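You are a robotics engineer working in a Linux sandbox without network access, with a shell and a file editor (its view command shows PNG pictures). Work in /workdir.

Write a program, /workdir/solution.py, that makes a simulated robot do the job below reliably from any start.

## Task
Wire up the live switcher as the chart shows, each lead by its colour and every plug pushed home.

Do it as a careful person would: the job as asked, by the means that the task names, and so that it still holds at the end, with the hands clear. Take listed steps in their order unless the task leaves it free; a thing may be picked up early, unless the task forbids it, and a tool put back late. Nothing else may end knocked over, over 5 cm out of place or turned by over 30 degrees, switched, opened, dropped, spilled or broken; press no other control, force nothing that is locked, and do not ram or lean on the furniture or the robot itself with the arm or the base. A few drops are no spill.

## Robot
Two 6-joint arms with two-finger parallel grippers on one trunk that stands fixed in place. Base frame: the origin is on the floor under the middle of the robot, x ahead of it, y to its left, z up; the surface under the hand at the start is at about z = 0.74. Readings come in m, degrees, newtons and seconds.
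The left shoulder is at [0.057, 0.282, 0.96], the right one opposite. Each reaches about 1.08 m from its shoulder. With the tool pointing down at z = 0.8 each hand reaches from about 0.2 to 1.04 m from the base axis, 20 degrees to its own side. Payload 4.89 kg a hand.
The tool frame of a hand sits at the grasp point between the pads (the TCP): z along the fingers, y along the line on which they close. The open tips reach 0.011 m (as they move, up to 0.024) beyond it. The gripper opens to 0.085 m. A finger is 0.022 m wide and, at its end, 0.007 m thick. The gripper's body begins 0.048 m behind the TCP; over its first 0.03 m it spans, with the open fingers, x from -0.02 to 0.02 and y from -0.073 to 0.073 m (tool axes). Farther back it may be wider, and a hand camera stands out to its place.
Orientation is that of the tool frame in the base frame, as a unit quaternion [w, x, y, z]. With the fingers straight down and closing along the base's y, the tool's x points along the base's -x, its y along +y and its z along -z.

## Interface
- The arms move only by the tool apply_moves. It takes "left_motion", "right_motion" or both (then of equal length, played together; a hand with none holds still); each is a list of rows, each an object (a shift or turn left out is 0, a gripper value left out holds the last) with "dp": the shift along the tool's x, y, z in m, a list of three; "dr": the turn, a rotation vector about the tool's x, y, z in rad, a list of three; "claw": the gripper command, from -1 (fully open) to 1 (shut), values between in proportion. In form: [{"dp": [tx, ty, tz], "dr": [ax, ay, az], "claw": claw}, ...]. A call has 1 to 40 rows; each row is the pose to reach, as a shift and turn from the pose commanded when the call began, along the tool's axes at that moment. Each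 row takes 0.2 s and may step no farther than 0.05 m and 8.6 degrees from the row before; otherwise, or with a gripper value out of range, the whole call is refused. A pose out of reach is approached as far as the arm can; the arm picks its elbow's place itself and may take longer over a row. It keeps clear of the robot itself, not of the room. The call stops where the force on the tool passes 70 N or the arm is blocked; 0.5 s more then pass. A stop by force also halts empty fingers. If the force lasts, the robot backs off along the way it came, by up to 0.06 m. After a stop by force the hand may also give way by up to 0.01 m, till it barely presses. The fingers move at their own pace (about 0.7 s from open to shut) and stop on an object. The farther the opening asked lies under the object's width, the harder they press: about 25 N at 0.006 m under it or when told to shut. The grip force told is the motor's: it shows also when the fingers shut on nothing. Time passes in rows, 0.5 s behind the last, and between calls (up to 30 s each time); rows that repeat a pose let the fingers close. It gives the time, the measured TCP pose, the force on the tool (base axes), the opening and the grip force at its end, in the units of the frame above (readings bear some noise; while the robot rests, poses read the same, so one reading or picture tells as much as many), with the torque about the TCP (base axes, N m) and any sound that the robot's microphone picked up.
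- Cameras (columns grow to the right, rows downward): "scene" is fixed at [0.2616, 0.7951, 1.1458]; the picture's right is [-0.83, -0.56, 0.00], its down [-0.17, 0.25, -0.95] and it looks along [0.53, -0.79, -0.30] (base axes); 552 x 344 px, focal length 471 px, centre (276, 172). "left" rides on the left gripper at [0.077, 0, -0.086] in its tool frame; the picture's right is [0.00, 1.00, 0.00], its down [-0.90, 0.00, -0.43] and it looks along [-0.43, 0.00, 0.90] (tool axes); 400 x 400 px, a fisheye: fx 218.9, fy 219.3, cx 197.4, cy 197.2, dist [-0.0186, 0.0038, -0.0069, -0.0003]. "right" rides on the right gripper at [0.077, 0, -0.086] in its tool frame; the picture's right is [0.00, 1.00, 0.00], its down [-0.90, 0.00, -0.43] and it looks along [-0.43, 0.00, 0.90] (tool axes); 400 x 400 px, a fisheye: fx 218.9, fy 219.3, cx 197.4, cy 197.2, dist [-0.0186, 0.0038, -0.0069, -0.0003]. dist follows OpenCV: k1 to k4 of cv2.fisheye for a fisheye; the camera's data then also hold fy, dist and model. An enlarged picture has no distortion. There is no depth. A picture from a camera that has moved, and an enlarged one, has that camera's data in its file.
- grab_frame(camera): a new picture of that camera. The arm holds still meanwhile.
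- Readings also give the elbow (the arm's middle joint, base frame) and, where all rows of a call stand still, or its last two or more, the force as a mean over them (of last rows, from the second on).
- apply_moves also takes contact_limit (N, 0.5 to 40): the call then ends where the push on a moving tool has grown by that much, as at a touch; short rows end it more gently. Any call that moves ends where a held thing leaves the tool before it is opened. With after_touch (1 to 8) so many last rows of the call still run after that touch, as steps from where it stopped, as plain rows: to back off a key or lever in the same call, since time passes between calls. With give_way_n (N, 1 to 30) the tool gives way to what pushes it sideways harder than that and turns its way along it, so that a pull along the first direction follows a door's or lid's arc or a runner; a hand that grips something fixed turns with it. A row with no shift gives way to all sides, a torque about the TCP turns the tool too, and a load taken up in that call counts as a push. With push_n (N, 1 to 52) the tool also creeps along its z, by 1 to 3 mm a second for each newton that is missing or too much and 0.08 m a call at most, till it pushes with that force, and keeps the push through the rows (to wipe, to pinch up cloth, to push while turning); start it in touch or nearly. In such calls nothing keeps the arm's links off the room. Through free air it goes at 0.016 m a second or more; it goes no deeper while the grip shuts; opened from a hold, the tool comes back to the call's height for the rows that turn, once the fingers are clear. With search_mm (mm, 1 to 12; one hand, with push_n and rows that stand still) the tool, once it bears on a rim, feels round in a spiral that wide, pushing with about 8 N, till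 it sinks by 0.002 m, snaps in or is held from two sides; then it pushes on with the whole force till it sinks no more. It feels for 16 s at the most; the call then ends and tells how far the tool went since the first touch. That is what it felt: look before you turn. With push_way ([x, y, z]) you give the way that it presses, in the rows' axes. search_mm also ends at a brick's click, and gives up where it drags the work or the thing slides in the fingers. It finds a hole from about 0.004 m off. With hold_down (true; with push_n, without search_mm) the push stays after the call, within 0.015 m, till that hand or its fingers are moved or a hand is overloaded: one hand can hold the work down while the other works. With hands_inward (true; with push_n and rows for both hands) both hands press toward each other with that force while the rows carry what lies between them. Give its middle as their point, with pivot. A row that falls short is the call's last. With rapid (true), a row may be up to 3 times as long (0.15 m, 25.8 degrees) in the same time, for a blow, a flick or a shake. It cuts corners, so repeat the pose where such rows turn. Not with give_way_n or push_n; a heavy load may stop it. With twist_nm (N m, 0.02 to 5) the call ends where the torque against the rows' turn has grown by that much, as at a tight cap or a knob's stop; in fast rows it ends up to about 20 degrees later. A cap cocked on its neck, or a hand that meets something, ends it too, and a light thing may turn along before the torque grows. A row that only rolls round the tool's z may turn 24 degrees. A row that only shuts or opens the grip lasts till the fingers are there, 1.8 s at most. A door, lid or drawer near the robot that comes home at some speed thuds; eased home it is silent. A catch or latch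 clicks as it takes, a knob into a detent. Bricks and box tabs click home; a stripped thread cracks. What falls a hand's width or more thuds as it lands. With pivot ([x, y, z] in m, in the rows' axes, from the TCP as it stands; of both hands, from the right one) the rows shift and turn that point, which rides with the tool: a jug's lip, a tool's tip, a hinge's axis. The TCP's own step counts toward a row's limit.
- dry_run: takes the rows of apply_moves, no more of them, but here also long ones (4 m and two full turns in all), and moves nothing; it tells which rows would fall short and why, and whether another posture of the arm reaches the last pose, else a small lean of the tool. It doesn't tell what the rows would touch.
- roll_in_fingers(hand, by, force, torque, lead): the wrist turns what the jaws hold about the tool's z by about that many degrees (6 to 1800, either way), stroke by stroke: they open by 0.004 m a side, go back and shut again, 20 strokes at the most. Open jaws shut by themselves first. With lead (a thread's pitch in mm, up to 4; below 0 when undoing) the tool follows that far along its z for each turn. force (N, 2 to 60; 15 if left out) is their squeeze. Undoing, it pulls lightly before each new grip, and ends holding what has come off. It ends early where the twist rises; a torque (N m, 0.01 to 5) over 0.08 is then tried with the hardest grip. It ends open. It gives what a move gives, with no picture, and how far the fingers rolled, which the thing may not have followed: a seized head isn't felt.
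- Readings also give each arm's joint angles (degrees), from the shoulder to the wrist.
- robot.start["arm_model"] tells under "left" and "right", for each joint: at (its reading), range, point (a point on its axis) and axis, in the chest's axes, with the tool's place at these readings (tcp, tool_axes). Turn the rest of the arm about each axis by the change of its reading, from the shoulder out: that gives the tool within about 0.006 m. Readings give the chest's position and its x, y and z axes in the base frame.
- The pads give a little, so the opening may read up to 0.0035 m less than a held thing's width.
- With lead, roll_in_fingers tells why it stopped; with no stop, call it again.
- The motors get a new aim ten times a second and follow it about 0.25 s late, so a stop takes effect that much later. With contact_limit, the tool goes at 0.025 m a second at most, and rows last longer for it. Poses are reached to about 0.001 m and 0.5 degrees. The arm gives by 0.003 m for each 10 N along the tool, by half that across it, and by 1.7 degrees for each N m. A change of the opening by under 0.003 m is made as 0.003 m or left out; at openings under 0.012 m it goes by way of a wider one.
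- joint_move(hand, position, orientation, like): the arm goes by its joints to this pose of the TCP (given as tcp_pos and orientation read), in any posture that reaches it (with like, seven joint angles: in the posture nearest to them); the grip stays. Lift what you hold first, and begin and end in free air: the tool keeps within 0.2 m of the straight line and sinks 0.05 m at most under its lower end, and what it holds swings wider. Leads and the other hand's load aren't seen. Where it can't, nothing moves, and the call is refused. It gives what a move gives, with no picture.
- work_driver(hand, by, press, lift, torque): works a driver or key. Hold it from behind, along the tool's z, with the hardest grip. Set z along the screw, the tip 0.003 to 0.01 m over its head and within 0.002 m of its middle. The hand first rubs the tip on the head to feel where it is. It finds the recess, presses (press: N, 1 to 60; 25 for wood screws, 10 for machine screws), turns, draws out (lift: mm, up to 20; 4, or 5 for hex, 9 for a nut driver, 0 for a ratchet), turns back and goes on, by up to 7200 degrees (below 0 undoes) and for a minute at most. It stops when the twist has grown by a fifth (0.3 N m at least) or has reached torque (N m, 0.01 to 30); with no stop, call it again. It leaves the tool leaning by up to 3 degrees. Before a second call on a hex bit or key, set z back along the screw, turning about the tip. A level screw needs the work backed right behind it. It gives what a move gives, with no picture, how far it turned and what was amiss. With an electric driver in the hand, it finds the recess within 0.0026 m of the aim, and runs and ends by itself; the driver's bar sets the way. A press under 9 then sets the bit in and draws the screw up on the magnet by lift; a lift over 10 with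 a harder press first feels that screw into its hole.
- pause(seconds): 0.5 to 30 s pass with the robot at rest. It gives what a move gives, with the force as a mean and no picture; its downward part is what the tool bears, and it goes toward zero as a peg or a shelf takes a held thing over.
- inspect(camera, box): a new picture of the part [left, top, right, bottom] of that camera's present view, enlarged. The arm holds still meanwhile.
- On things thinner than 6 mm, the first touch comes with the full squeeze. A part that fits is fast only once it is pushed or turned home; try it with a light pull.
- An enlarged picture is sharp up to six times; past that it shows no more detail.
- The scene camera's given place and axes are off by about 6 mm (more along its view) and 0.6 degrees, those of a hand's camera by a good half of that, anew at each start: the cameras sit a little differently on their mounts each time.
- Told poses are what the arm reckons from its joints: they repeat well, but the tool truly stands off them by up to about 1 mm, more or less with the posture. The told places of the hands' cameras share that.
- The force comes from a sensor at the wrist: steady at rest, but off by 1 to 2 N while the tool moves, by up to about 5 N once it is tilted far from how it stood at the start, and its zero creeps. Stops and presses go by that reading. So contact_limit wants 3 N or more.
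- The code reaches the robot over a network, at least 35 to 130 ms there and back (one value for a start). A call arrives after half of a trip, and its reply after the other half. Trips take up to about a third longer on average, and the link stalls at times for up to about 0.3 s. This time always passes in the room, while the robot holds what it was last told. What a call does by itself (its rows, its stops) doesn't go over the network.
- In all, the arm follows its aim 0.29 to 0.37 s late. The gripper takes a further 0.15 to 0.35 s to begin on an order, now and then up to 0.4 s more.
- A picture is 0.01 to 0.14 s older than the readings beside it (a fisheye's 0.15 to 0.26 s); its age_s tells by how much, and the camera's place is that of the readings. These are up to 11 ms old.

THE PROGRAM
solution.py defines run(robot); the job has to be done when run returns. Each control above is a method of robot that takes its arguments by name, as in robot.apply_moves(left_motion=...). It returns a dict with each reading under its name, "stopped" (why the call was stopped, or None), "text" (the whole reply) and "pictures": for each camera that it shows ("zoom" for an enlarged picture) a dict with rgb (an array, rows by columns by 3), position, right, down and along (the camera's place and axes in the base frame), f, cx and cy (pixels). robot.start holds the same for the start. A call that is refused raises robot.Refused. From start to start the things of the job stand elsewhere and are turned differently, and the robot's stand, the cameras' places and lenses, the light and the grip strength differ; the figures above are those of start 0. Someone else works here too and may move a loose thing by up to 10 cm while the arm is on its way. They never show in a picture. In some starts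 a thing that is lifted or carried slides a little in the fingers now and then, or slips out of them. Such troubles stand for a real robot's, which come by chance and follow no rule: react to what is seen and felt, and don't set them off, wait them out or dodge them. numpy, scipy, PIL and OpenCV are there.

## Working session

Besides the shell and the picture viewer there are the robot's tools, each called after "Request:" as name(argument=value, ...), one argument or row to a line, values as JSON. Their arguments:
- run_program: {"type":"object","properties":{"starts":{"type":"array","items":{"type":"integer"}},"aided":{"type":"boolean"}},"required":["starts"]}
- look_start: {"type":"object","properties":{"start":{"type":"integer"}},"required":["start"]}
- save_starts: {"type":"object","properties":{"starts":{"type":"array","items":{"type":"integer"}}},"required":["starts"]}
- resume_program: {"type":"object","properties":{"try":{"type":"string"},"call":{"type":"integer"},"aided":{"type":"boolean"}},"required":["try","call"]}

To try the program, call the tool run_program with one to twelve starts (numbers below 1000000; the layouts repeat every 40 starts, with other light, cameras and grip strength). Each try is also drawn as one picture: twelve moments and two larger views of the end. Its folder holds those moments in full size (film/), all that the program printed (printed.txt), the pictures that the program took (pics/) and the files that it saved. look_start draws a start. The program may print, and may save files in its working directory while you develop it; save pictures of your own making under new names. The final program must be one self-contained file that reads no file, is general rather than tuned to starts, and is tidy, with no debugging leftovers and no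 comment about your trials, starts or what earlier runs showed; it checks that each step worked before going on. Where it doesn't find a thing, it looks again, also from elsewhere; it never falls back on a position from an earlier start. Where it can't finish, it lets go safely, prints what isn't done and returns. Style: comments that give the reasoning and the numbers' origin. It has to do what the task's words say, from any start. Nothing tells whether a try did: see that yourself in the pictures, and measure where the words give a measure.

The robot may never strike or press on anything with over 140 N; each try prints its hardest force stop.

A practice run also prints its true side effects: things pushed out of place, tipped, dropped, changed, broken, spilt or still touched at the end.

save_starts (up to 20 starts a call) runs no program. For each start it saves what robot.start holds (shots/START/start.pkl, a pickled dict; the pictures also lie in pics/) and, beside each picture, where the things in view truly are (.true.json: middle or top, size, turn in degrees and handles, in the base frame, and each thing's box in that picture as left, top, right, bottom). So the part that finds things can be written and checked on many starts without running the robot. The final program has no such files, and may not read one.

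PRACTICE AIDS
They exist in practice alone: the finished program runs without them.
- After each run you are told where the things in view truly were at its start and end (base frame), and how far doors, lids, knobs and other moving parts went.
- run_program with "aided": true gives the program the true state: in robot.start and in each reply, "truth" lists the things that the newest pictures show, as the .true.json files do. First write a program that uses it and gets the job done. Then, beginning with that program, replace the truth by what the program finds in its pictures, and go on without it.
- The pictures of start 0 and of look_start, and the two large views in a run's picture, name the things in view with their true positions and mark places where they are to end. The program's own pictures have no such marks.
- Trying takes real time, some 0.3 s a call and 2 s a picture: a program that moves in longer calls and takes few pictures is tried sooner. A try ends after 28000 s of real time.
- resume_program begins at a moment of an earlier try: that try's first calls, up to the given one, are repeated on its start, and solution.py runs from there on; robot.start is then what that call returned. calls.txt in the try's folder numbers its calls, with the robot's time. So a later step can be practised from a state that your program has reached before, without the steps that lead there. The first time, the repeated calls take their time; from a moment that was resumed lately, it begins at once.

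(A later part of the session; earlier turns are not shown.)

```bash
cd /workdir && cat src/00_head.py src/60_job.py
```

```text
"""Wires up the live switcher as its chart shows.

The hands' cameras find the sockets and read their labels and the chart. Then, one plug at a time,
the desk is surveyed, a plug is taken from above, plug and hole are sighted in one picture, the face
is felt for, and the plug is pushed until its latch snaps. In the end every plug is looked at again.

The cameras give no depth, so things are placed by their known sizes and heights. Lengths are in
metres, angles in degrees unless they are spreads of a fit, and all poses are in the base frame
unless it says otherwise.
"""


# ---------------------------------------------------------------- the job

TIP_REACH = 0.0238      # of the fingertips beyond the TCP, with the jaws 0.03 m open or less
LEAN = 15               # keeps the wrist back from the devices and shows plug and hole together
PLAY = 0.012            # of the open jaws round a plug: the gap to the next plug takes finger and half of this
CARRY_HEIGHT = 0.09     # of the TCP above the desk: the fingertips pass over plugged plugs
MOST_YAW = 115          # degrees that the wrist turns to either side with the fingers down
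MOST_TROUBLES = 24      # three new attempts for each of the eight plugs


@dataclass
class Socket:
    name: str
    kind: Kind
    pose: Pose
    half_width: float   # of the piece of face that belongs to it
    plugged: bool = False   # a plug sticks in it
    latched: bool = False   # and was heard to snap home


def hand_points(opening):
    """The outside of fingers, body and camera in the tool's frame, as told and as pictures show it."""
    back = np.array([0, 0.01, 0.02, 0.03, 0.0375, 0.045, 0.051, 0.07, 0.087, 0.11, 0.15, 0.25])
    wide = np.r_[opening / 2 + np.array([7, 9, 11, 14, 16, 30, 32]) / 1000, 0.058, 0.064, 0.06, 0.045, 0.045]
    deep = np.interp(back, [0.0375, 0.05, 0.09, 0.11], [0.011, 0.02, 0.02, 0.04])
    corners = grid([-1, 0, 1], [-1, -0.7, -0.4, 0.4, 0.7, 1], [0.0]).reshape(-1, 3)
    points = [corners * [x, y, 0] + [0, 0, TIP_REACH - z] for x, y, z in zip(deep, wide, back)]
    return np.vstack([*points, 0.022 * grid([-1, 1], [-1, 1], [-1, 1]).reshape(-1, 3) + [0.077, 0, -0.086]])


def gripping(place, yaw, lean=LEAN, tips_at=DESK):
    """The tool's pose with `place` (x, y) between the fingertips, their lowest edge at `tips_at`."""
    axes = tool_axes(yaw, lean)
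    tcp = np.array([place[0], place[1], 0.0]) - (TIP_REACH - 0.003) * axes[:, 2]
    tcp[2] = tips_at + TIP_REACH * np.cos(np.radians(lean)) + 0.009 * np.sin(np.radians(abs(lean)))
    return Pose(tcp, axes)


def before_socket(socket, grasped):
    """The tool's pose with a held plug's tip 0.03 m before a socket."""
    return socket.pose * Pose([-0.03 - socket.kind.nose, 0, 0]) * grasped.inverse()


class Job:
    def __init__(self, robot):
        self.hands = [Hand(robot, "left"), Hand(robot, "right")]
        self.sockets = {}           # by the name that the chart uses
        self.leads = {}             # colour: the names of its two sockets
        self.loose = []             # (pose, kind) of the plugs on the desk, as last seen
        self.tries = Counter()      # by socket name
        self.failed_holds = []      # places where a cord couldn't be taken

    # ------------------------------------------------------------ getting about

    def hand_for(self, y):
        return self.hands[0 if y > 0 else 1]

    @property
    def middle(self):
        """The middle of the switcher's row of sockets."""
        return np.mean([s.pose.p for s in self.sockets.values() if s.name not in DEVICES], 0)

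    def home(self, hand):
        """High and to its own side, with half of the desk in view and the other hand's way free."""
        return Pose([self.middle[0] - 0.14, self.middle[1] + 0.25 * hand.outward, DESK + 0.22], tool_axes(0, LEAN))

    def route(self, start, target, height):
        """Up, back from the devices by half a hand's width, along them, and in and down again."""
        lane = min((socket.pose.p[0] for socket in self.sockets.values()), default=np.inf) - 0.07
        high = [Pose(np.maximum(pose.p, [-np.inf, -np.inf, DESK + height]), pose.R) for pose in (start, target)]
        back = [Pose(np.minimum(pose.p, [lane, np.inf, np.inf]), pose.R) for pose in high]
        return high[0], *back, high[1], target

    def travel(self, hand, target, opening=FULL_OPENING):
        """Takes an empty hand to a pose, with the other one out of its way."""
        other = self.hands[hand is self.hands[0]]
        if (other.pose.p[1] - target.p[1]) * other.outward < 0.3:
            aside = Pose([0.6, target.p[1] + 0.36 * other.outward, DESK + 0.24], tool_axes(0, LEAN))
            other.go(*self.route(other.pose, aside, 0.11))
        hand.go(*self.route(hand.pose, target, 0.11), opening=opening)

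    def obstacles(self):
        """Boxes that reach down to the desk: (pose, from x, to x, half width, top)."""
        for socket in self.sockets.values():
            # The cases end 0.033 m above their sockets; what stands on them keeps back from their edges.
            yield socket.pose, 0, 1, socket.half_width, 0.033
            if socket.name in DEVICES:
                yield socket.pose, 0.03, 1, socket.half_width - 0.02, 1
            if socket.plugged:      # the plug, and its cord for as far as that stands out stiffly
                yield socket.pose, -socket.kind.length - BOOT, 0, socket.kind.width / 2, socket.kind.height / 2
                yield socket.pose, -socket.kind.length - 0.045, 0, 0, CORD / 2

    def room_for(self, tool, opening, also=()):
        """The hand's least distance from the obstacles, on its way straight down to here."""
        points, room = tool(hand_points(opening)), np.inf
        for pose, front, back, half_width, top in [*self.obstacles(), *also]:
            x, y, z = pose.inverse()(points).T
            room = min(room, np.max([front - x, x - back, np.abs(y) - half_width, z - top], 0).min())
        return room

    # ------------------------------------------------------------ looking the job over

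    def calibrate(self, hand):
        """Finds how the camera sits on its mount, and what the desk's colour is to it."""
        best = 0.0
        for y in (0.25, 0.35, 0.18):        # a cord behind a pad spoils its outline, so other places follow
            hand.go(Pose([0.64, y * hand.outward, DESK + 0.12], tool_axes(0, 0)), opening=FULL_OPENING)
            view = hand.look(hand.pose.p, 0.055)
            offset, share = camera_offset(view, hand.pose, hand.gap)
            if share > best:
                best, hand.camera_shift = share, hand.camera_shift + offset
                patch = grid(np.arange(0.69, 0.78, 0.003), hand.pose.p[1] + np.arange(-0.05, 0.05, 0.003), [DESK])
                hand.desk_colour = np.median(view.look_up(view.rgb, patch).reshape(-1, 3), 0)
            if share > 0.6:
                return
        if best < 0.3:
            raise Trouble(f"the {hand.side} camera doesn't show its fingers clearly")

    def sockets_in_view(self, hand, found):
        """Adds the labelled holes ahead of a hand to `found` as (label, round, pose)."""
        view = hand.look([hand.pose.p[0] + 0.18, hand.pose.p[1], DESK + 0.05], 0.2)
        for contrast, place, kind in socket_spots(view)[:14]:
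            # Print on a device's top seems to stand in a wedge behind its hole.
            known = any(behind > -0.02 and abs(aside) < 0.02 + 0.7 * max(behind - 0.02, 0)
                        for behind, aside, _ in (place - pose.p for _, _, pose in found))
            if known or contrast < 0.2:
                continue
            close = hand.look(place, 0.05)
            guess = Pose(place, turn("z", face_yaw(close, place)))
            fits = {kind: fit_socket(close, kind, guess, 0.003) for kind in ([JACK] if kind.round else [HDMI, USB])}
            kind = max(fits, key=lambda kind: fits[kind][1])
            pose, share = fits[kind]
            # From near, a hole has a contrast of about 1; a plug's tip or a shadow has under 0.3.
            if share > 0.7 and hole_contrast(close, kind, pose.p, pose.yaw).min() > 0.35:
                label = read_label(close, pose)
                if label:
                    found.append((label, kind.round, pose))

    def name_sockets(self, found):
        """Holes that stand in a row are the switcher's; a lone one belongs to a small device."""
        for label, is_round, pose in found:
            in_row = any(0 < np.linalg.norm(other.p - pose.p) < 1.5 * SOCKET_PITCH for _, _, other in found)
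            if in_row and label in PORTS and PORTS[label].round == is_round:
                yield Socket("SWITCHER " + label, PORTS[label], pose, 0.026)
            for name, (kind, word, width) in DEVICES.items():
                if not in_row and word == label and kind.round == is_round:
                    yield Socket(name, kind, pose, width / 2)

    def find_sockets(self):
        """Looks along the row of devices, from other places again until every socket is known."""
        plugged = {name: socket for name, socket in self.sockets.items() if socket.plugged}
        found = [(None, None, socket.pose) for socket in plugged.values()]
        # One look takes in 0.3 m of the row. Later rounds look between the first ones, and from farther back.
        for x, sideways in ((0.68, (0.12, 0.38)), (0.70, (0.0, 0.25, 0.5)), (0.60, (0.06, 0.31, 0.56))):
            for hand in self.hands:
                for y in sideways:
                    self.travel(hand, Pose([x, y * hand.outward, DESK + 0.18], tool_axes(0, 38)))
                    self.sockets_in_view(hand, found)
            named = {socket.name: socket for socket in self.name_sockets(found)} | plugged
            self.sockets |= named
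            if len(named) == len(PORTS) + len(DEVICES):
                return
        if all(name in DEVICES for name in self.sockets):
            raise Trouble("the switcher wasn't found")

    def read_chart(self):
        """The chart stands behind the switcher: a row is a device, a coloured bar and a port.

        The microphone's neck may stand before some boxes; those are read from farther aside.
        """
        board, devices, ports = Pose(self.middle + [0.25, 0.04, 0.1], turn("y", 30)), {}, {}   # it leans back
        # The boxes' middles lie 0.12 m to either side of the bar's, and a little higher.
        columns = ((devices, 0.12, DEVICES), (ports, -0.12, ["SWITCHER " + port for port in PORTS]))
        for aside in (-0.03, -0.18, -0.32, 0.1, 0.34):
            hand, eye = self.hands[aside < 0], self.middle + [-0.12, aside, 0.25]
            self.travel(hand, Pose(eye, tool_axes(np.degrees(np.arctan2(0.04 - aside, 0.45)), 60)))
            view = hand.look(board.p, 0.28)
            for colour, (texts, offset, phrases) in itertools.product(HUES, columns):
                if not texts.get(colour):
                    box = chart_bar(view, board, colour) * Pose([0, offset, 0.01])
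                    texts[colour] = read_box(hand.look(box.p, 0.115), box, colour, phrases)
            if all(devices.values()) and all(ports.values()):
                break
        for colour in filter(ports.get, HUES):
            kind = PORTS[ports[colour].removeprefix("SWITCHER ")]
            # A box that stayed hidden can only name a device that takes this plug and has no other row.
            names = [devices[colour]] if devices[colour] else set(DEVICES) - set(devices.values())
            fitting = [name for name in names if DEVICES[name][0] is kind]
            if len(fitting) == 1:
                self.leads[colour] = (fitting[0], ports[colour])
                print(f"chart: {fitting[0]} - {colour} - {ports[colour]}")

    # ------------------------------------------------------------ choosing what to do next

    def ends(self, colour):
        """A lead's sockets, from right to left; none until both have been found."""
        ends = [self.sockets.get(name) for name in self.leads[colour]]
        return sorted(ends, key=lambda socket: socket.pose.p[1]) if all(ends) else []

    def open_ends(self, colour):
        return [socket for socket in self.ends(colour) if not socket.plugged]

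    @property
    def unfinished(self):
        return [colour for colour in self.leads if self.open_ends(colour)]

    def on_free_desk(self, place):
        """Before or between the devices; colours elsewhere belong to the chart, the keys or the room."""
        local = [(socket.pose.inverse()(place), socket.half_width) for socket in self.sockets.values()]
        return -0.26 < place[0] - self.middle[0] < 0.15 and all(x < 0 or abs(y) > half for (x, y, _), half in local)

    def survey(self):
        """The loose plugs by colour. Where one is missing, the fingers may hide it: look from elsewhere."""
        lying = {colour: [] for colour in self.unfinished}

        def missing(colour):
            return len(lying[colour]) < len(self.open_ends(colour))

        for hand in self.hands:
            self.travel(hand, self.home(hand))
        for ahead, outward in ((0, 0), (0.03, 0.13), (-0.06, -0.1)):
            for hand in self.hands:
                if not any(map(missing, lying)):
                    return lying
                if outward:
                    self.travel(hand, self.home(hand).shifted([ahead, outward * hand.outward, 0]))
                view = hand.look_around()
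                for colour in filter(missing, lying):
                    kind = self.ends(colour)[0].kind
                    # Beyond a hand's own half of the desk its view is too slanting to place a plug well.
                    places = [place for place in plug_spots(view, colour, kind)
                              if abs(place[1] - hand.pose.p[1]) < 0.28 and self.on_free_desk(place)]
                    for place in places[:4]:
                        if missing(colour) and all(np.linalg.norm(place - plug.p) > 0.025 for plug in lying[colour]):
                            plug, share = find_plug(hand.look(place, 0.05), colour, kind, place)
                            if share > 0.55:
                                lying[colour].append(plug)
        return lying

    def span(self, colour):
        return self.ends(colour)[-1].pose.p[1] - self.ends(colour)[0].pose.p[1]

    def pair_up(self, lying):
        """(colour, socket, plug) for each open socket, with no lead crossing itself; None for an unseen plug."""
        for colour, plugs in lying.items():
            ends = self.open_ends(colour)
            plugs = sorted(plugs, key=lambda plug: plug.p[1]) + [None] * (len(ends) - len(plugs))
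            if plugs[0] and not plugs[-1] and plugs[0].p[1] > ends[0].pose.p[1] + self.span(colour) / 2:
                plugs.reverse()
            yield from ((colour, socket, plug) for socket, plug in zip(ends, plugs))

    def choose(self, pairs):
        """The pair to do next. The weights, in metres of way, only rank the reasons against each other."""
        def out_of_reach():
< truncated lines 267-347 >
...pot.p, spot.yaw, 0.02)
                if tool:
                    return spot, tool
        raise Trouble(f"the {colour} cord can't be taken either")

    def free_place(self, view, colour, socket):
        """A place on the desk before a socket with room for the hand and the least of other leads round it."""
        others = other_leads(view, colour)
        patch = grid(np.arange(-0.03, 0.03, 0.001), np.arange(-0.025, 0.025, 0.001), [0.0])

        def cost(offset):
            place = socket.pose(offset + [-0.085, 0, socket.kind.height / 2 - SOCKET_HEIGHT])
            cramped = not self.plan_grasp(Pose(place), socket.kind)
            return cramped + view.look_up(others, place + patch).mean() + 0.7 * np.linalg.norm(offset), place

        offsets = grid([0, -0.02, -0.04, -0.06], np.arange(-0.045, 0.05, 0.015), [0.0]).reshape(-1, 3)
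        return min(map(cost, offsets), key=lambda option: option[0])[1]

    def set_aside(self, hand, colour, socket, grasped):
        """Puts a held plug down at a free place, where it can be taken better."""
        hand.carry(*self.route(hand.pose, before_socket(socket, grasped), CARRY_HEIGHT)[:-1])
        down = Pose(self.free_place(hand.look_around(), colour, socket)) * grasped.inverse()
        hand.carry(Pose([*down.p[:2], hand.pose.p[2]], down.R))
        hand.move(down.shifted(0.001 * UP), pace=0.005, contact_limit=4)
        self.let_go(hand)

    def pull_clear(self, hand, colour, socket, plug):
        """Brings a plug that is hidden or can't be taken to a free place, by its cord."""
        near = plug([-socket.kind.length / 2 - BOOT - 0.013, 0, 0]) if plug else socket.pose.p
        self.travel(hand, Pose([self.middle[0] - 0.14, near[1], DESK + 0.22], tool_axes(0, LEAN)))
        view = hand.look_around()
        place, (spot, tool) = self.free_place(view, colour, socket), self.cord_hold(view, colour, near)
        self.travel(hand, tool.shifted(0.085 * UP), 0.02)
        try:
            spot, tool = self.cord_hold(hand.look(spot.p, 0.06), colour, near)
            hand.go(tool.shifted(0.085 * UP))
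            self.pinch(hand, tool, CORD, more=0.004)        # the boot may be between the pads
        except Trouble:
            self.failed_holds.append(spot.p)
            raise
        # An unseen plug is taken to lie under something, a little farther along the cord.
        plug = Pose(plug.p, turn("z", plug.yaw)) if plug else spot * Pose([0.05, 0, 0])
        # The cord keeps its bend, so the plug goes with the hand as if it were held: over the plugged
        # cords to its place, and turned toward the devices as far as the wrist goes.
        spin = np.clip(spot.yaw - plug.yaw, -MOST_YAW, MOST_YAW) - spot.yaw
        grasped = plug.inverse() * hand.pose
        path = [Pose(plug.p + share * (place - plug.p) + lift * UP, turn("z", plug.yaw + share**2 * spin)) * grasped
                for share, lift in ((0, 0.015), (0.15, 0.06), (0.5, 0.06), (0.8, 0.06), (1, 0.06), (1, 0.008))]
        hand.move(*path, pace=0.01, contact_limit=5)        # a cord that gets taut ends it early
        self.lay_down(hand)

    def let_go(self, hand):
        """Opens only so far that the fingers stay clear of the next plug, and lifts the hand."""
        if hand.shut:       # a bent cord needs more, or it stays wedged between the pads
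            hand.grip(0.036 if 0.002 < hand.gap < 2 * CORD else hand.gap + 0.011)
        above = hand.pose.shifted([-0.015, 0, 0.065])
        hand.move(hand.pose.shifted([-0.002, 0, 0.008]))        # off whatever the fingers bear on
        if not hand.move(above, pace=0.02, contact_limit=4):    # something still hangs on a finger
            hand.grip(min(hand.gap + 0.02, FULL_OPENING))
            hand.move(above, pace=0.02, contact_limit=6)

    def lay_down(self, hand):
        """Puts what a hand holds on the desk, away from the devices, and lifts the hand clear."""
        if hand.shut and hand.gap > 0.002 and hand.pose.p[2] > DESK + 0.035:
            faces = [s.pose.p[0] for s in self.sockets.values() if abs(s.pose.p[1] - hand.pose.p[1]) < 0.12]
            back = max(hand.pose.p[0] + 0.11 - min(faces, default=np.inf), 0)
            hand.move(hand.pose.shifted([-back, 0, 0]), pace=0.01, contact_limit=8)
            down = DESK + TIP_REACH + 0.003 - hand.pose.p[2]
            hand.move(hand.pose.shifted(down * UP), pace=0.005, contact_limit=4)
        if hand.pose.p[2] < DESK + 0.1 or hand.shut:
            self.let_go(hand)

    # ------------------------------------------------------------ plugging in

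    def sight(self, hand, colour, socket, grasped):
        """Finds plug and hole in one picture; gives the plug's pose in the tool's frame.

        The hole shows only in the slit between the fingers, so the hand steps aside if it isn't there.
        """
        kind, start = socket.kind, hand.pose
        for aside in (0, 0.006, -0.006):
            if aside:
                hand.carry(start.shifted(aside * socket.pose.R[:, 1]))
            view = hand.look(hand.pose(grasped([0.02, 0, 0])), 0.04)
            held, share = held_plug(view, colour, kind, hand.pose, grasped)
            # A plug that sits squarely shows over three quarters of its outline; a poorer fit makes a poor aim.
            if share < (0.45 if self.last_resort(socket) else 0.68) or hand.gap < kind.width - 0.004:
                raise Trouble(f"the {colour} plug doesn't sit squarely between the fingers")
            pose, share = fit_socket(view, kind, socket.pose, 0.007 + abs(aside))
            if share > 0.55:
                socket.pose = pose
                return held
        raise Trouble(f"the socket {socket.name} isn't where it was")

    def line_up(self, hand, colour, socket, grasped):
        """Sets the plug straight before its hole.

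        Gives the tool's pose with the tip in the hole's mouth, and the plug's pose in the tool's frame.
        """
        kind = socket.kind
        for _ in range(3):
            held = self.sight(hand, colour, socket, grasped)
            way, mouth = socket.pose.R[:, 0], socket.pose * Pose([-kind.nose, 0, 0]) * held.inverse()
            if self.room_for(mouth.shifted(kind.tip * way), kind.width) < -0.004:
                raise Trouble(f"the {colour} plug sits so that the hand would meet a device")
            before = mouth.shifted(-0.022 * way)        # from nearer, the plug hides the hole
            distance, angle = gap_between(hand.pose, before)
            if distance < 0.003 and angle < 2.5:
                break
            hand.carry(before)
        return mouth, held

    def touch(self, hand, mouth, way):
        """Brings the tip against what is before it; gives how much farther than expected that is."""
        hand.move(mouth.shifted(-0.007 * way), pace=0.005, contact_limit=4)
        hand.move(mouth.shifted(-0.005 * way), contact_limit=4)     # anew from rest, for the last 0.5 mm
        hand.move(mouth.shifted(0.012 * way), pace=0.001, contact_limit=3)
        return (hand.pose.p - mouth.p) @ way - 0.0015               # the arm gives by that much till it stops

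    def push_home(self, hand, socket, held):
        """Pushes until the latch snaps or nothing gives; a light device may first slide back to its rail."""
        way, kind = socket.pose.R[:, 0], socket.kind
        hand.heard -= {"snap"}
        for force in (20, 26, 32, 32, 32, 32):      # push fits take 30 N at most
            before = hand.pose.p
            hand.press(force, way)
            if "snap" in hand.heard or (force > 30 and (hand.pose.p - before) @ way < 0.001):
                break
        plug = hand.pose * held
        if "snap" in hand.heard:
            socket.plugged = socket.latched = True
        else:       # a light pull tells whether the tip is in; a harder one would drag the device along
            hand.press(1, way)
            socket.plugged = not hand.move(hand.pose.shifted(-0.01 * way), pace=0.001, contact_limit=5)
            socket.latched &= socket.plugged
        # The plug tells where the face is now, and the rail has squared a device that slid.
        face = plug([kind.length / 2 if socket.plugged else kind.nose, 0, 0])
        slid = (face - socket.pose.p) @ way > 0.006
        socket.pose = Pose([*face[:2], DESK + SOCKET_HEIGHT], np.eye(3) if slid else socket.pose.R)

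    def insert(self, hand, colour, socket, grasped):
        """Carries a held plug to its socket and pushes it home, with another aim after each miss."""
        hand.carry(*self.route(hand.pose, before_socket(socket, grasped), CARRY_HEIGHT))
        # The hole takes a tip that is 1.5 mm off, so these aims leave no gap between them.
        for aside, up in ((0, 0), (0, -0.002), (0, 0.002), (0.002, 0), (-0.002, 0)):
            mouth, held = self.line_up(hand, colour, socket, grasped)
            way, across, _ = socket.pose.R.T
            # The face is felt beside the hole, where the tip can't slip in. The hole is where the line
            # of sight to it, which falls by about 1 in 2, meets that face.
            farther = self.touch(hand, mouth.shifted(0.005 * across), way)
            socket.pose = socket.pose.shifted(farther * way)
            self.touch(hand, mouth.shifted(farther * way + aside * across + (up - 0.45 * farther) * UP), way)
            self.push_home(hand, socket, held)
            if socket.plugged:
                self.let_go(hand)
                if not socket.latched:      # it has slid in the fingers, so it needs a new grip
                    self.check(colour, socket)
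                return
            hand.carry(hand.pose.shifted(-(socket.kind.tip + 0.01) * way))
        raise Trouble(f"the {colour} plug didn't go into {socket.name}")

    def plug_next(self):
        """Surveys the desk anew, since each cord moves its neighbours, and deals with one plug."""
        pairs = list(self.pair_up(self.survey()))
        self.loose = [(plug, socket.kind) for _, socket, plug in pairs if plug]
        colour, socket, plug = self.choose(pairs)
        self.loose = [(other, kind) for other, kind in self.loose if other is not plug]
        hand = self.hand_for(np.mean([pose.p[1] for pose in (socket.pose, plug) if pose]))
        self.tries[socket.name] += 1
        # After two failures with a plug as it lies, it gets a new place.
        if plug and self.plan_grasp(plug, socket.kind) and self.tries[socket.name] % 3:
            grasped, deep = self.pick(hand, colour, socket.kind, plug)
            if deep or self.last_resort(socket):
                self.insert(hand, colour, socket, grasped)
            else:       # held by its top, it would tip under the push
                self.set_aside(hand, colour, socket, grasped)
        else:
            self.pull_clear(hand, colour, socket, plug)

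    @property
    def popped(self):
        """A plug pops when it is pulled out of its latch."""
        return any("pop" in hand.heard for hand in self.hands)

    def check(self, colour, socket):
        """Looks whether a plug is still in, and pushes it home again if it is unlatched, proud or askew."""
        hand, kind = self.hand_for(socket.pose.p[1]), socket.kind
        seat = socket.pose * Pose([-kind.length / 2, 0, 0])
        for aside in (0.0, 0.04):
            self.travel(hand, gripping(seat([-0.02, aside, 0]), seat.yaw, tips_at=DESK + 0.11), kind.width + PLAY)
            view = hand.look(seat.p, 0.055)
            plug, share = max((find_plug(view, colour, kind, seat([-out, 0, 0]), seat.yaw + np.array([-10, 0, 10]))
                               for out in ([0] if socket.latched else [0, 0.02])), key=lambda fit: fit[1])
            if share > 0.55:
                break
        else:
            if not socket.latched or fit_socket(view, kind, socket.pose, 0.012)[1] > 0.6:
                socket.plugged = socket.latched = False
            return
        yaw = face_yaw(view, socket.pose.p)
        # The seat was reckoned under load and lies up to 0.004 m too deep; after a pop, any doubt counts.
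        proud = seat.inverse()(plug.p)[0] < (-0.0015 if self.popped else -0.005)
        if proud or abs(plug.yaw - yaw) > 7 or not socket.latched:
            # The jaws square the plug about its tip.
            plug = Pose(plug([kind.length / 2, 0, 0]), turn("z", yaw)) * Pose([-kind.length / 2, 0, 0])
            socket.pose = Pose(socket.pose.p, plug.R)
            tool = gripping(plug([-0.003, 0, 0]), yaw, tips_at=seat.p[2] - kind.height / 2)
            hand.carry(tool.shifted(0.05 * UP), tool)
            hand.grip(0)
            self.push_home(hand, socket, hand.pose.inverse() * plug)
            if not socket.plugged:
                raise Trouble(f"the {colour} plug came out of {socket.name}")
            self.let_go(hand)

    # ------------------------------------------------------------ the whole

    def wire_up(self):
        """Plugs in what is still open and checks it all; after a trouble it looks the devices over anew."""
        troubled = False
        for _ in range(2 * len(self.leads) + MOST_TROUBLES):
            try:
                if troubled:    # a device may have been moved
                    self.find_sockets()
                    troubled = False
                if self.unfinished and not self.popped:
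                    self.plug_next()
                    continue
                for colour in self.leads:
                    for socket in self.ends(colour):
                        if socket.plugged:
                            self.check(colour, socket)
                for hand in self.hands:
                    hand.heard.clear()
                if not self.unfinished:
                    return
            except Trouble as trouble:
                print("once more, as", trouble)
                troubled = True
                for hand in self.hands:
                    self.lay_down(hand)

    def work(self):
        for hand in self.hands:
            self.calibrate(hand)
        for _ in range(2):      # what wasn't found or read the first time gets a second round
            self.find_sockets()
            self.read_chart()
            self.wire_up()
            if not self.left_undone():
                break
        for hand in self.hands:
            self.travel(hand, self.home(hand))

    def left_undone(self):
        unread = [f"the {colour} lead, whose row wasn't read" for colour in HUES if colour not in self.leads]
        return unread + [f"the {colour} plug at {name}" for colour, names in self.leads.items() for name in names
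                         if not (name in self.sockets and self.sockets[name].latched)]


def run(robot):
    job = Job(robot)
    try:
        job.work()
    except Trouble as trouble:
        print("giving up, as", trouble)
        for hand in job.hands:
            with suppress(Trouble):
                job.lay_down(hand)
    undone = job.left_undone()
    print("not done: " + "; ".join(undone) if undone else "done: every plug is home")
```

```bash
cd /workdir && sed -n 255,342p src/60_job.py; ls runs/031_start8 runs/031_start8/film
```

```text
        """The pair to do next. The weights, in metres of way, only rank the reasons against each other."""
        def out_of_reach():
            return {socket.name for _, socket, plug in pairs if plug and not self.plan_grasp(plug, socket.kind)}

        def cost(pair):
            colour, socket, plug = pair
            socket.plugged = True
            buried = out_of_reach() - stuck - {socket.name}
            socket.plugged = False
            other_stuck = bool(stuck & set(self.leads[colour])) and socket.name not in stuck
            return ((np.linalg.norm(plug.p - socket.pose.p) if plug else 0.4)
                    + 2 * self.span(colour)             # long leads then pass round the short ones' loops
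                    + 0.7 * len(buried)                 # plugs that would end up under this one
                    # A stiff cord pushes its other plug along, which does harm in the crowd at the switcher.
                    + 1.0 * (socket.name in DEVICES)
                    + 1.8 * other_stuck                 # drawing a plug clear is easier with both ends loose
                    + 0.15 * self.tries[socket.name])

        stuck = out_of_reach()
        return min(pairs, key=cost)

    # ------------------------------------------------------------ taking and moving a plug

    def plan_hand(self, place, yaw, opening):
        """The tool's pose with its fingers on the desk round a place, or None if it has no room there."""
        # Loose plugs are known exactly and give way, so they need no margin.
        neighbours = [(plug, 0.005 - kind.length / 2, kind.length / 2 - 0.005, kind.width / 2 - 0.005, 0)
                      for plug, kind in self.loose if np.linalg.norm((plug.p - place)[:2]) > 0.01]
        tools = (gripping(place, yaw, lean) for lean in (LEAN, 25, 35) if abs(yaw) < MOST_YAW)
        return next((tool for tool in tools if self.room_for(tool, opening, neighbours) > 0.004), None)

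    def plan_grasp(self, plug, kind):
        return self.plan_hand(plug([-0.002, 0, 0]), plug.yaw, kind.width + PLAY)

    def last_resort(self, socket):
        """After three failures at a socket, a doubtful grip is tried rather than refused."""
        return self.tries[socket.name] > 3

    def pinch(self, hand, tool, width, more=0.002):
        """Feels for the desk, and shuts the jaws just above it on a thing of this width.

        Gives False if the fingers stood on a cord, and so hold only the thing's top.
        """
        hand.carry(tool.shifted(0.04 * UP))
        hand.move(tool.shifted(-0.003 * UP), pace=0.005, contact_limit=4)
        short = hand.pose.p[2] - tool.p[2]
        if short > CORD + 0.0015:
            raise Trouble(f"the fingers met something {short:.3f} m above the desk")
        hand.move(tool.shifted((short + 0.0012) * UP))
        hand.grip(0)
        if not -0.0035 < hand.gap - width < more:      # the pads give, so the opening reads short
            raise Trouble(f"the jaws shut to {hand.gap:.4f} m instead of {width:.4f} m")
        return short < CORD - 0.0015

    def pick(self, hand, colour, kind, plug):
        """Takes hold of a lying plug; gives its pose in the tool's frame, and whether the grip is deep."""
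        self.travel(hand, self.plan_grasp(plug, kind).shifted(0.085 * UP), kind.width + PLAY)
        plug, share = find_plug(hand.look(plug.p, 0.055), colour, kind, plug.p)
        tool = self.plan_grasp(plug, kind)
        if share < 0.5:
            raise Trouble(f"the {colour} plug isn't where it was")
        if tool is None:
            raise Trouble(f"there is no room for the fingers round the {colour} plug")
        deep = self.pinch(hand, tool, kind.width)
        # Shutting has centred the plug and lined it up with the pads.
        held = hand.pose.inverse() * plug
        tipped = np.degrees(np.arctan2(held.R[2, 0], -held.R[0, 0]))
        return Pose(held.p * [1, 0, 1], turn("y", tipped) @ np.diag([-1.0, 1.0, -1.0])), deep

    def cord_hold(self, view, colour, near):
        """The stretch of a lying cord nearest to a place that a hand has room for, and the tool's pose there."""
        def cost(spot, crowding):
            failures = sum(np.linalg.norm(spot.p - place) < 0.02 for place in self.failed_holds)
            return np.linalg.norm(spot.p - near) + crowding + 0.1 * failures, spot

        plugged = [socket.pose.p for socket in self.ends(colour) if socket.plugged]
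        # The open fingers span 0.034 m; failing that, no other cord may be between the pads.
        options = [cost(spot, crowding) for clear, crowding in ((0.034, 0), (0.018, 0.15))
                   for spot in cord_spots(view, colour, clear)]
        for _, spot in sorted(options, key=lambda option: option[0]):
            # Near a plugged end the cord hangs in the air.
            if self.on_free_desk(spot.p) and all(np.linalg.norm(spot.p - p) > 0.11 for p in plugged):
                tool = self.plan_hand(spot.p, spot.yaw, 0.02)
                if tool:
                    return spot, tool
        raise Trouble(f"the {colour} cord can't be taken either")

    def free_place(self, view, colour, socket):
runs/031_start8:
calls.txt
film
film.png
log.txt
pics
printed.txt
solution.py
views.pkl

runs/031_start8/film:
00_0s.png
01_24s.png
02_50s.png
03_91s.png
04_129s.png
05_164s.png
06_207s.png
07_259s.png
08_324s.png
09_457s.png
10_577s.png
11_677s.png
```

```bash
cd /workdir && cat src/10_geom.py src/50_hand.py
```

```text
import itertools
import re
from collections import Counter
from contextlib import suppress
from dataclasses import dataclass

import cv2
import numpy as np
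from scipy import ndimage
from scipy.spatial.transform import Rotation

UP = np.array([0.0, 0.0, 1.0])


# ---------------------------------------------------------------- geometry

def turn(axis, degrees):
    return Rotation.from_euler(axis, degrees, degrees=True).as_matrix()


def tool_axes(yaw, lean):
    """Fingers down and closing across `yaw`, their tips swung ahead by `lean`."""
    return turn("z", yaw) @ turn("y", -lean) @ np.diag([-1.0, 1.0, -1.0])


class Pose:
    """A frame: origin p, axes in the columns of R."""

    def __init__(self, p, R=np.eye(3)):
        self.p, self.R = np.array(p, float), np.array(R, float)

    def __call__(self, points):
        return np.asarray(points) @ self.R.T + self.p

    def __mul__(self, other):
        return Pose(self(other.p), self.R @ other.R)

    def inverse(self):
        return Pose(-self.R.T @ self.p, self.R.T)

    def shifted(self, by):
        return Pose(self.p + by, self.R)

    def nudged(self, six):
        """Shifted and turned along its own axes."""
        return self * Pose(six[:3], Rotation.from_rotvec(six[3:6]).as_matrix())

    @property
    def yaw(self):
        return np.degrees(np.arctan2(self.R[1, 0], self.R[0, 0]))


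def gap_between(a, b):
    """Distance (m) and angle (degrees) from one pose to another."""
    return np.linalg.norm(a.p - b.p), np.degrees(Rotation.from_matrix(a.R.T @ b.R).magnitude())


def grid(*ranges):
    """All combinations of the given coordinates; the last axis holds the point."""
    return np.stack(np.meshgrid(*ranges, indexing="ij"), -1).squeeze()


class View:
    """A picture with its camera. `shift` corrects the told place of the camera."""

    def __init__(self, picture, shift=0.0, desk_colour=None):
        self.rgb, self.desk_colour = picture["rgb"].astype(np.float32), desk_colour
        self.place = np.array(picture["position"]) + shift
        self.axes = np.array([picture[k] for k in ("right", "down", "along")])
        self.focal = np.array([picture["f"], picture.get("fy", picture["f"])])
        self.centre = np.array([picture["cx"], picture["cy"]]) - 0.5    # pixel middles are whole
        self.dist = picture["dist"] if picture.get("model") == "fisheye" else None

    @property
    def pose(self):
        return Pose(self.place, Rotation.from_matrix(self.axes.T).as_matrix())

    def project(self, points):
        seen = (np.asarray(points) - self.place) @ self.axes.T
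        if self.dist is None:
            return self.centre + self.focal * seen[..., :2] / np.maximum(seen[..., 2:], 1e-3)
        radius = np.linalg.norm(seen[..., :2], axis=-1, keepdims=True) + 1e-9
        angle = np.arctan2(radius, seen[..., 2:])
        bent = angle * (1 + sum(k * angle ** (2 * i + 2) for i, k in enumerate(self.dist)))
        return self.centre + self.focal * seen[..., :2] * bent / radius

    def scale(self, point):
        """Pixels per metre at a point."""
        return self.focal[0] / ((point - self.place) @ self.axes[2])

    def shows(self, pixels):
        return np.all((pixels >= 0) & (pixels <= np.array(self.rgb.shape[1::-1]) - 1), axis=-1)

    def look_up(self, image, points):
        return sample(image, self.project(points))


def sample(image, pixels):
    """Bilinear values at pixel positions; the border's value outside the image."""
    where = [pixels[..., 1], pixels[..., 0]]
    if image.ndim == 2:
        return ndimage.map_coordinates(image, where, order=1, mode="nearest")
    return np.stack([sample(image[..., c], pixels) for c in range(image.shape[2])], -1)


def blur(image, sigma):
    return cv2.GaussianBlur(image, (0, 0), sigma)


# ---------------------------------------------------------------- fitting outlines

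def edge_offsets(image, pixels, normals, reach):
    """Where along each normal the image falls most steeply, and by how much it falls."""
    steps = np.arange(-reach - 3, reach + 3.01, 0.5)
    tangents = normals[:, ::-1] * [1, -1]
    line = pixels[:, None] + steps[:, None] * normals[:, None]
    profile = np.mean([sample(image, line + k * tangents[:, None]) for k in (-1.5, 0, 1.5)], 0)
    slope = -ndimage.gaussian_filter1d(profile, 2.0, axis=1, order=1, mode="nearest")
    # Of two like edges the one nearer to the expected place wins.
    best = 6 + np.argmax((slope * (1 - 0.4 * (steps / (reach + 3)) ** 2))[:, 6:-6], axis=1)
    rows = np.arange(len(pixels))
    before, at, after = (slope[rows, best + k] for k in (-1, 0, 1))
    between = np.clip(0.5 * (after - before) / np.maximum(2 * at - before - after, 1e-9), -1, 1)
    fall = profile[rows, best - 6] - profile[rows, best + 6]
    return steps[best] + 0.5 * between, np.where((at >= before) & (at >= after), fall, 0)


def fit_pose(view, image, outline, guess, spread, reaches, least_fall):
    """Moves a model until its outline lies on the edges in `image`.

    `outline(view, pose)` gives points of the model and the picture directions in which the image
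    should fall there. `spread` is how far the guess may be off, in the model's own axes (3 x m,
    3 x rad); `reaches` (m) are the shrinking distances within which edges are sought. Gives the
    pose and the share of the outline that lies on an edge.
    """
    scale, x, share = view.scale(guess.p), np.zeros(6), 0.0
    for reach in reaches:
        points, normals = outline(view, guess.nudged(x))
        pixels = view.project(guess.nudged(x)(points))
        offsets, fall = edge_offsets(image, pixels, normals, max(reach * scale, 2.0))
        good = (fall > least_fall) & view.shows(pixels)
        if good.sum() < 8:
            return guess.nudged(x), 0.0
        edges = pixels + offsets[:, None] * normals

        def misses(six):
            return np.sum((view.project(guess.nudged(six)(points)) - edges) * normals, 1)[good]

        tolerance = max(reach * scale / 4, 0.6)
        slopes = np.stack([(misses(x + d) - misses(x)) / 1e-5 for d in 1e-5 * np.eye(6)], 1)
        for _ in range(5):
            miss = misses(x)
            # Neighbouring points err alike, so each counts as if it were three tolerances unsure.
            weight = 1 / (1 + (miss / tolerance) ** 2) ** 2 / (3 * tolerance) ** 2
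            prior = 1 / np.square(spread)
            x = x - np.linalg.solve(slopes.T * weight @ slopes + np.diag(prior),
                                    slopes.T @ (weight * miss) + prior * x)
        share = np.sum(np.abs(misses(x)) < max(1.2, 0.0004 * scale)) / len(points)
    return guess.nudged(x), share


def along_segments(view, pose, starts, ends, spacing):
    """Points on line segments of a model, with their directions turned a quarter in the picture."""
    points, normals = [], []
    for a, b, along in zip(starts, ends, view.project(pose(ends)) - view.project(pose(starts))):
        count = max(1, round(np.linalg.norm(b - a) / spacing))
        points.append(a + (np.arange(count)[:, None] + 0.5) / count * (b - a))
        normals.append(np.tile([along[1], -along[0]] / (np.linalg.norm(along) + 1e-9), (count, 1)))
    return np.vstack(points), np.vstack(normals)


# ---------------------------------------------------------------- a hand with its camera

FULL_OPENING = 0.085


class Trouble(Exception):
    """A step did not work; the message says what was seen or felt."""


class Hand:
    def __init__(self, robot, side):
        self.robot, self.side = robot, side
        self.outward = 1 if side == "left" else -1
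        self.shut, self.heard = False, set()
        self.take(robot.start)
        # The start's picture and pose tell where any point falls in this camera at any later pose.
        self.lens, self.lens_pose = View(robot.start["pictures"][side]), self.pose
        self.camera_shift, self.desk_colour = np.zeros(3), None

    def take(self, reply):
        w, x, y, z = reply[self.side + "_orientation"]
        self.pose = Pose(reply[self.side + "_tcp_pos"], Rotation.from_quat([x, y, z, w]).as_matrix())
        self.gap, self.stopped = reply[self.side + "_finger_gap"], reply.get("stopped")
        for sounds in re.findall(r"heard:(.*)", reply.get("text", "")):
            self.heard.update(re.findall(r"\w+", sounds))

    def call(self, control, **arguments):
        try:
            return getattr(self.robot, control)(**arguments)
        except self.robot.Refused as refusal:
            raise Trouble(f"{control} was refused: {refusal}") from refusal

    def play(self, rows, **options):
        self.take(self.call("apply_moves", **{self.side + "_motion": rows}, **options))
        return not self.stopped

    def claw(self, opening):
        self.shut = opening == 0
        return {"claw": 1 - 2 * opening / FULL_OPENING}

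    def grip(self, opening):
        self.play([self.claw(opening)] * 3)

    def press(self, force, way):
        self.play([{}] * 10, push_n=force, push_way=(self.pose.R.T @ way).tolist())

    def move(self, *targets, opening=None, pace=0.035, **options):
        """Straight lines through the poses, `pace` metres a row; False if it was stopped."""
        path = [self.pose]
        for target in targets:
            start = path[-1]
            distance, angle = gap_between(start, target)
            spin = Rotation.from_matrix(start.R.T @ target.R).as_rotvec()
            count = int(max(distance / pace, angle / 7)) + 1        # a row may turn 8.6 degrees
            path += [Pose(start.p + share * (target.p - start.p),
                          start.R @ Rotation.from_rotvec(share * spin).as_matrix())
                     for share in np.arange(1, count + 1) / count]
        grip = {} if opening is None else self.claw(opening)
        for first in range(1, len(path), 37):                       # a call takes 40 rows
            steps = [self.pose.inverse() * pose for pose in path[first:first + 37]]
            rows = [{"dp": step.p.tolist(), "dr": Rotation.from_matrix(step.R).as_rotvec().tolist(), **grip}
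                    for step in steps]
            if not self.play(rows + rows[-1:] * 3, **options):      # the repeats let the arm settle
                return False
        return True

    def go(self, *targets, **options):
        """A move through what should be free air."""
        if not self.move(*targets, **options):
            raise Trouble(f"the {self.side} hand was {self.stopped.split(';')[0]}")
        if gap_between(self.pose, targets[-1])[0] > 0.002:
            self.take(self.call("pause", seconds=0.6))
            self.move(targets[-1], **options)
        distance, angle = gap_between(self.pose, targets[-1])
        if distance > 0.008 or angle > 4:
            raise Trouble(f"the {self.side} hand fell short by {distance:.3f} m and {angle:.0f} degrees")

    def carry(self, *targets):
        """Slowly, and stopping before a caught cord drags a device along; the lightest goes at 6 N."""
        self.go(*targets, pace=0.01, contact_limit=6)

    def picture(self, control, name, **options):
        """A picture taken at rest: a fisheye's is 0.2 s older than the place told with it."""
        for _ in range(3):
            before = self.pose
            picture = self.call(control, camera=self.side, **options)["pictures"][name]
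            self.pose = View(picture).pose * self.lens.pose.inverse() * self.lens_pose
            if gap_between(before, self.pose)[0] < 0.0004:
                break
        return View(picture, self.pose.R @ self.camera_shift, self.desk_colour)

    def look_around(self):
        return self.picture("grab_frame", self.side)

    def look(self, point, radius):
        """An enlarged picture of what lies within `radius` of a point."""
        point = (self.lens_pose * self.pose.inverse())(point - self.pose.R @ self.camera_shift)
        half = np.clip(self.lens.focal[0] * radius / np.linalg.norm(point - self.lens.place), 22, 130)
        middle = np.clip(self.lens.project(point), half, np.array(self.lens.rgb.shape[1::-1]) - half)
        box = np.round(np.r_[middle - half, middle + half]).astype(int)
        return self.picture("inspect", "zoom", box=box.tolist())
```

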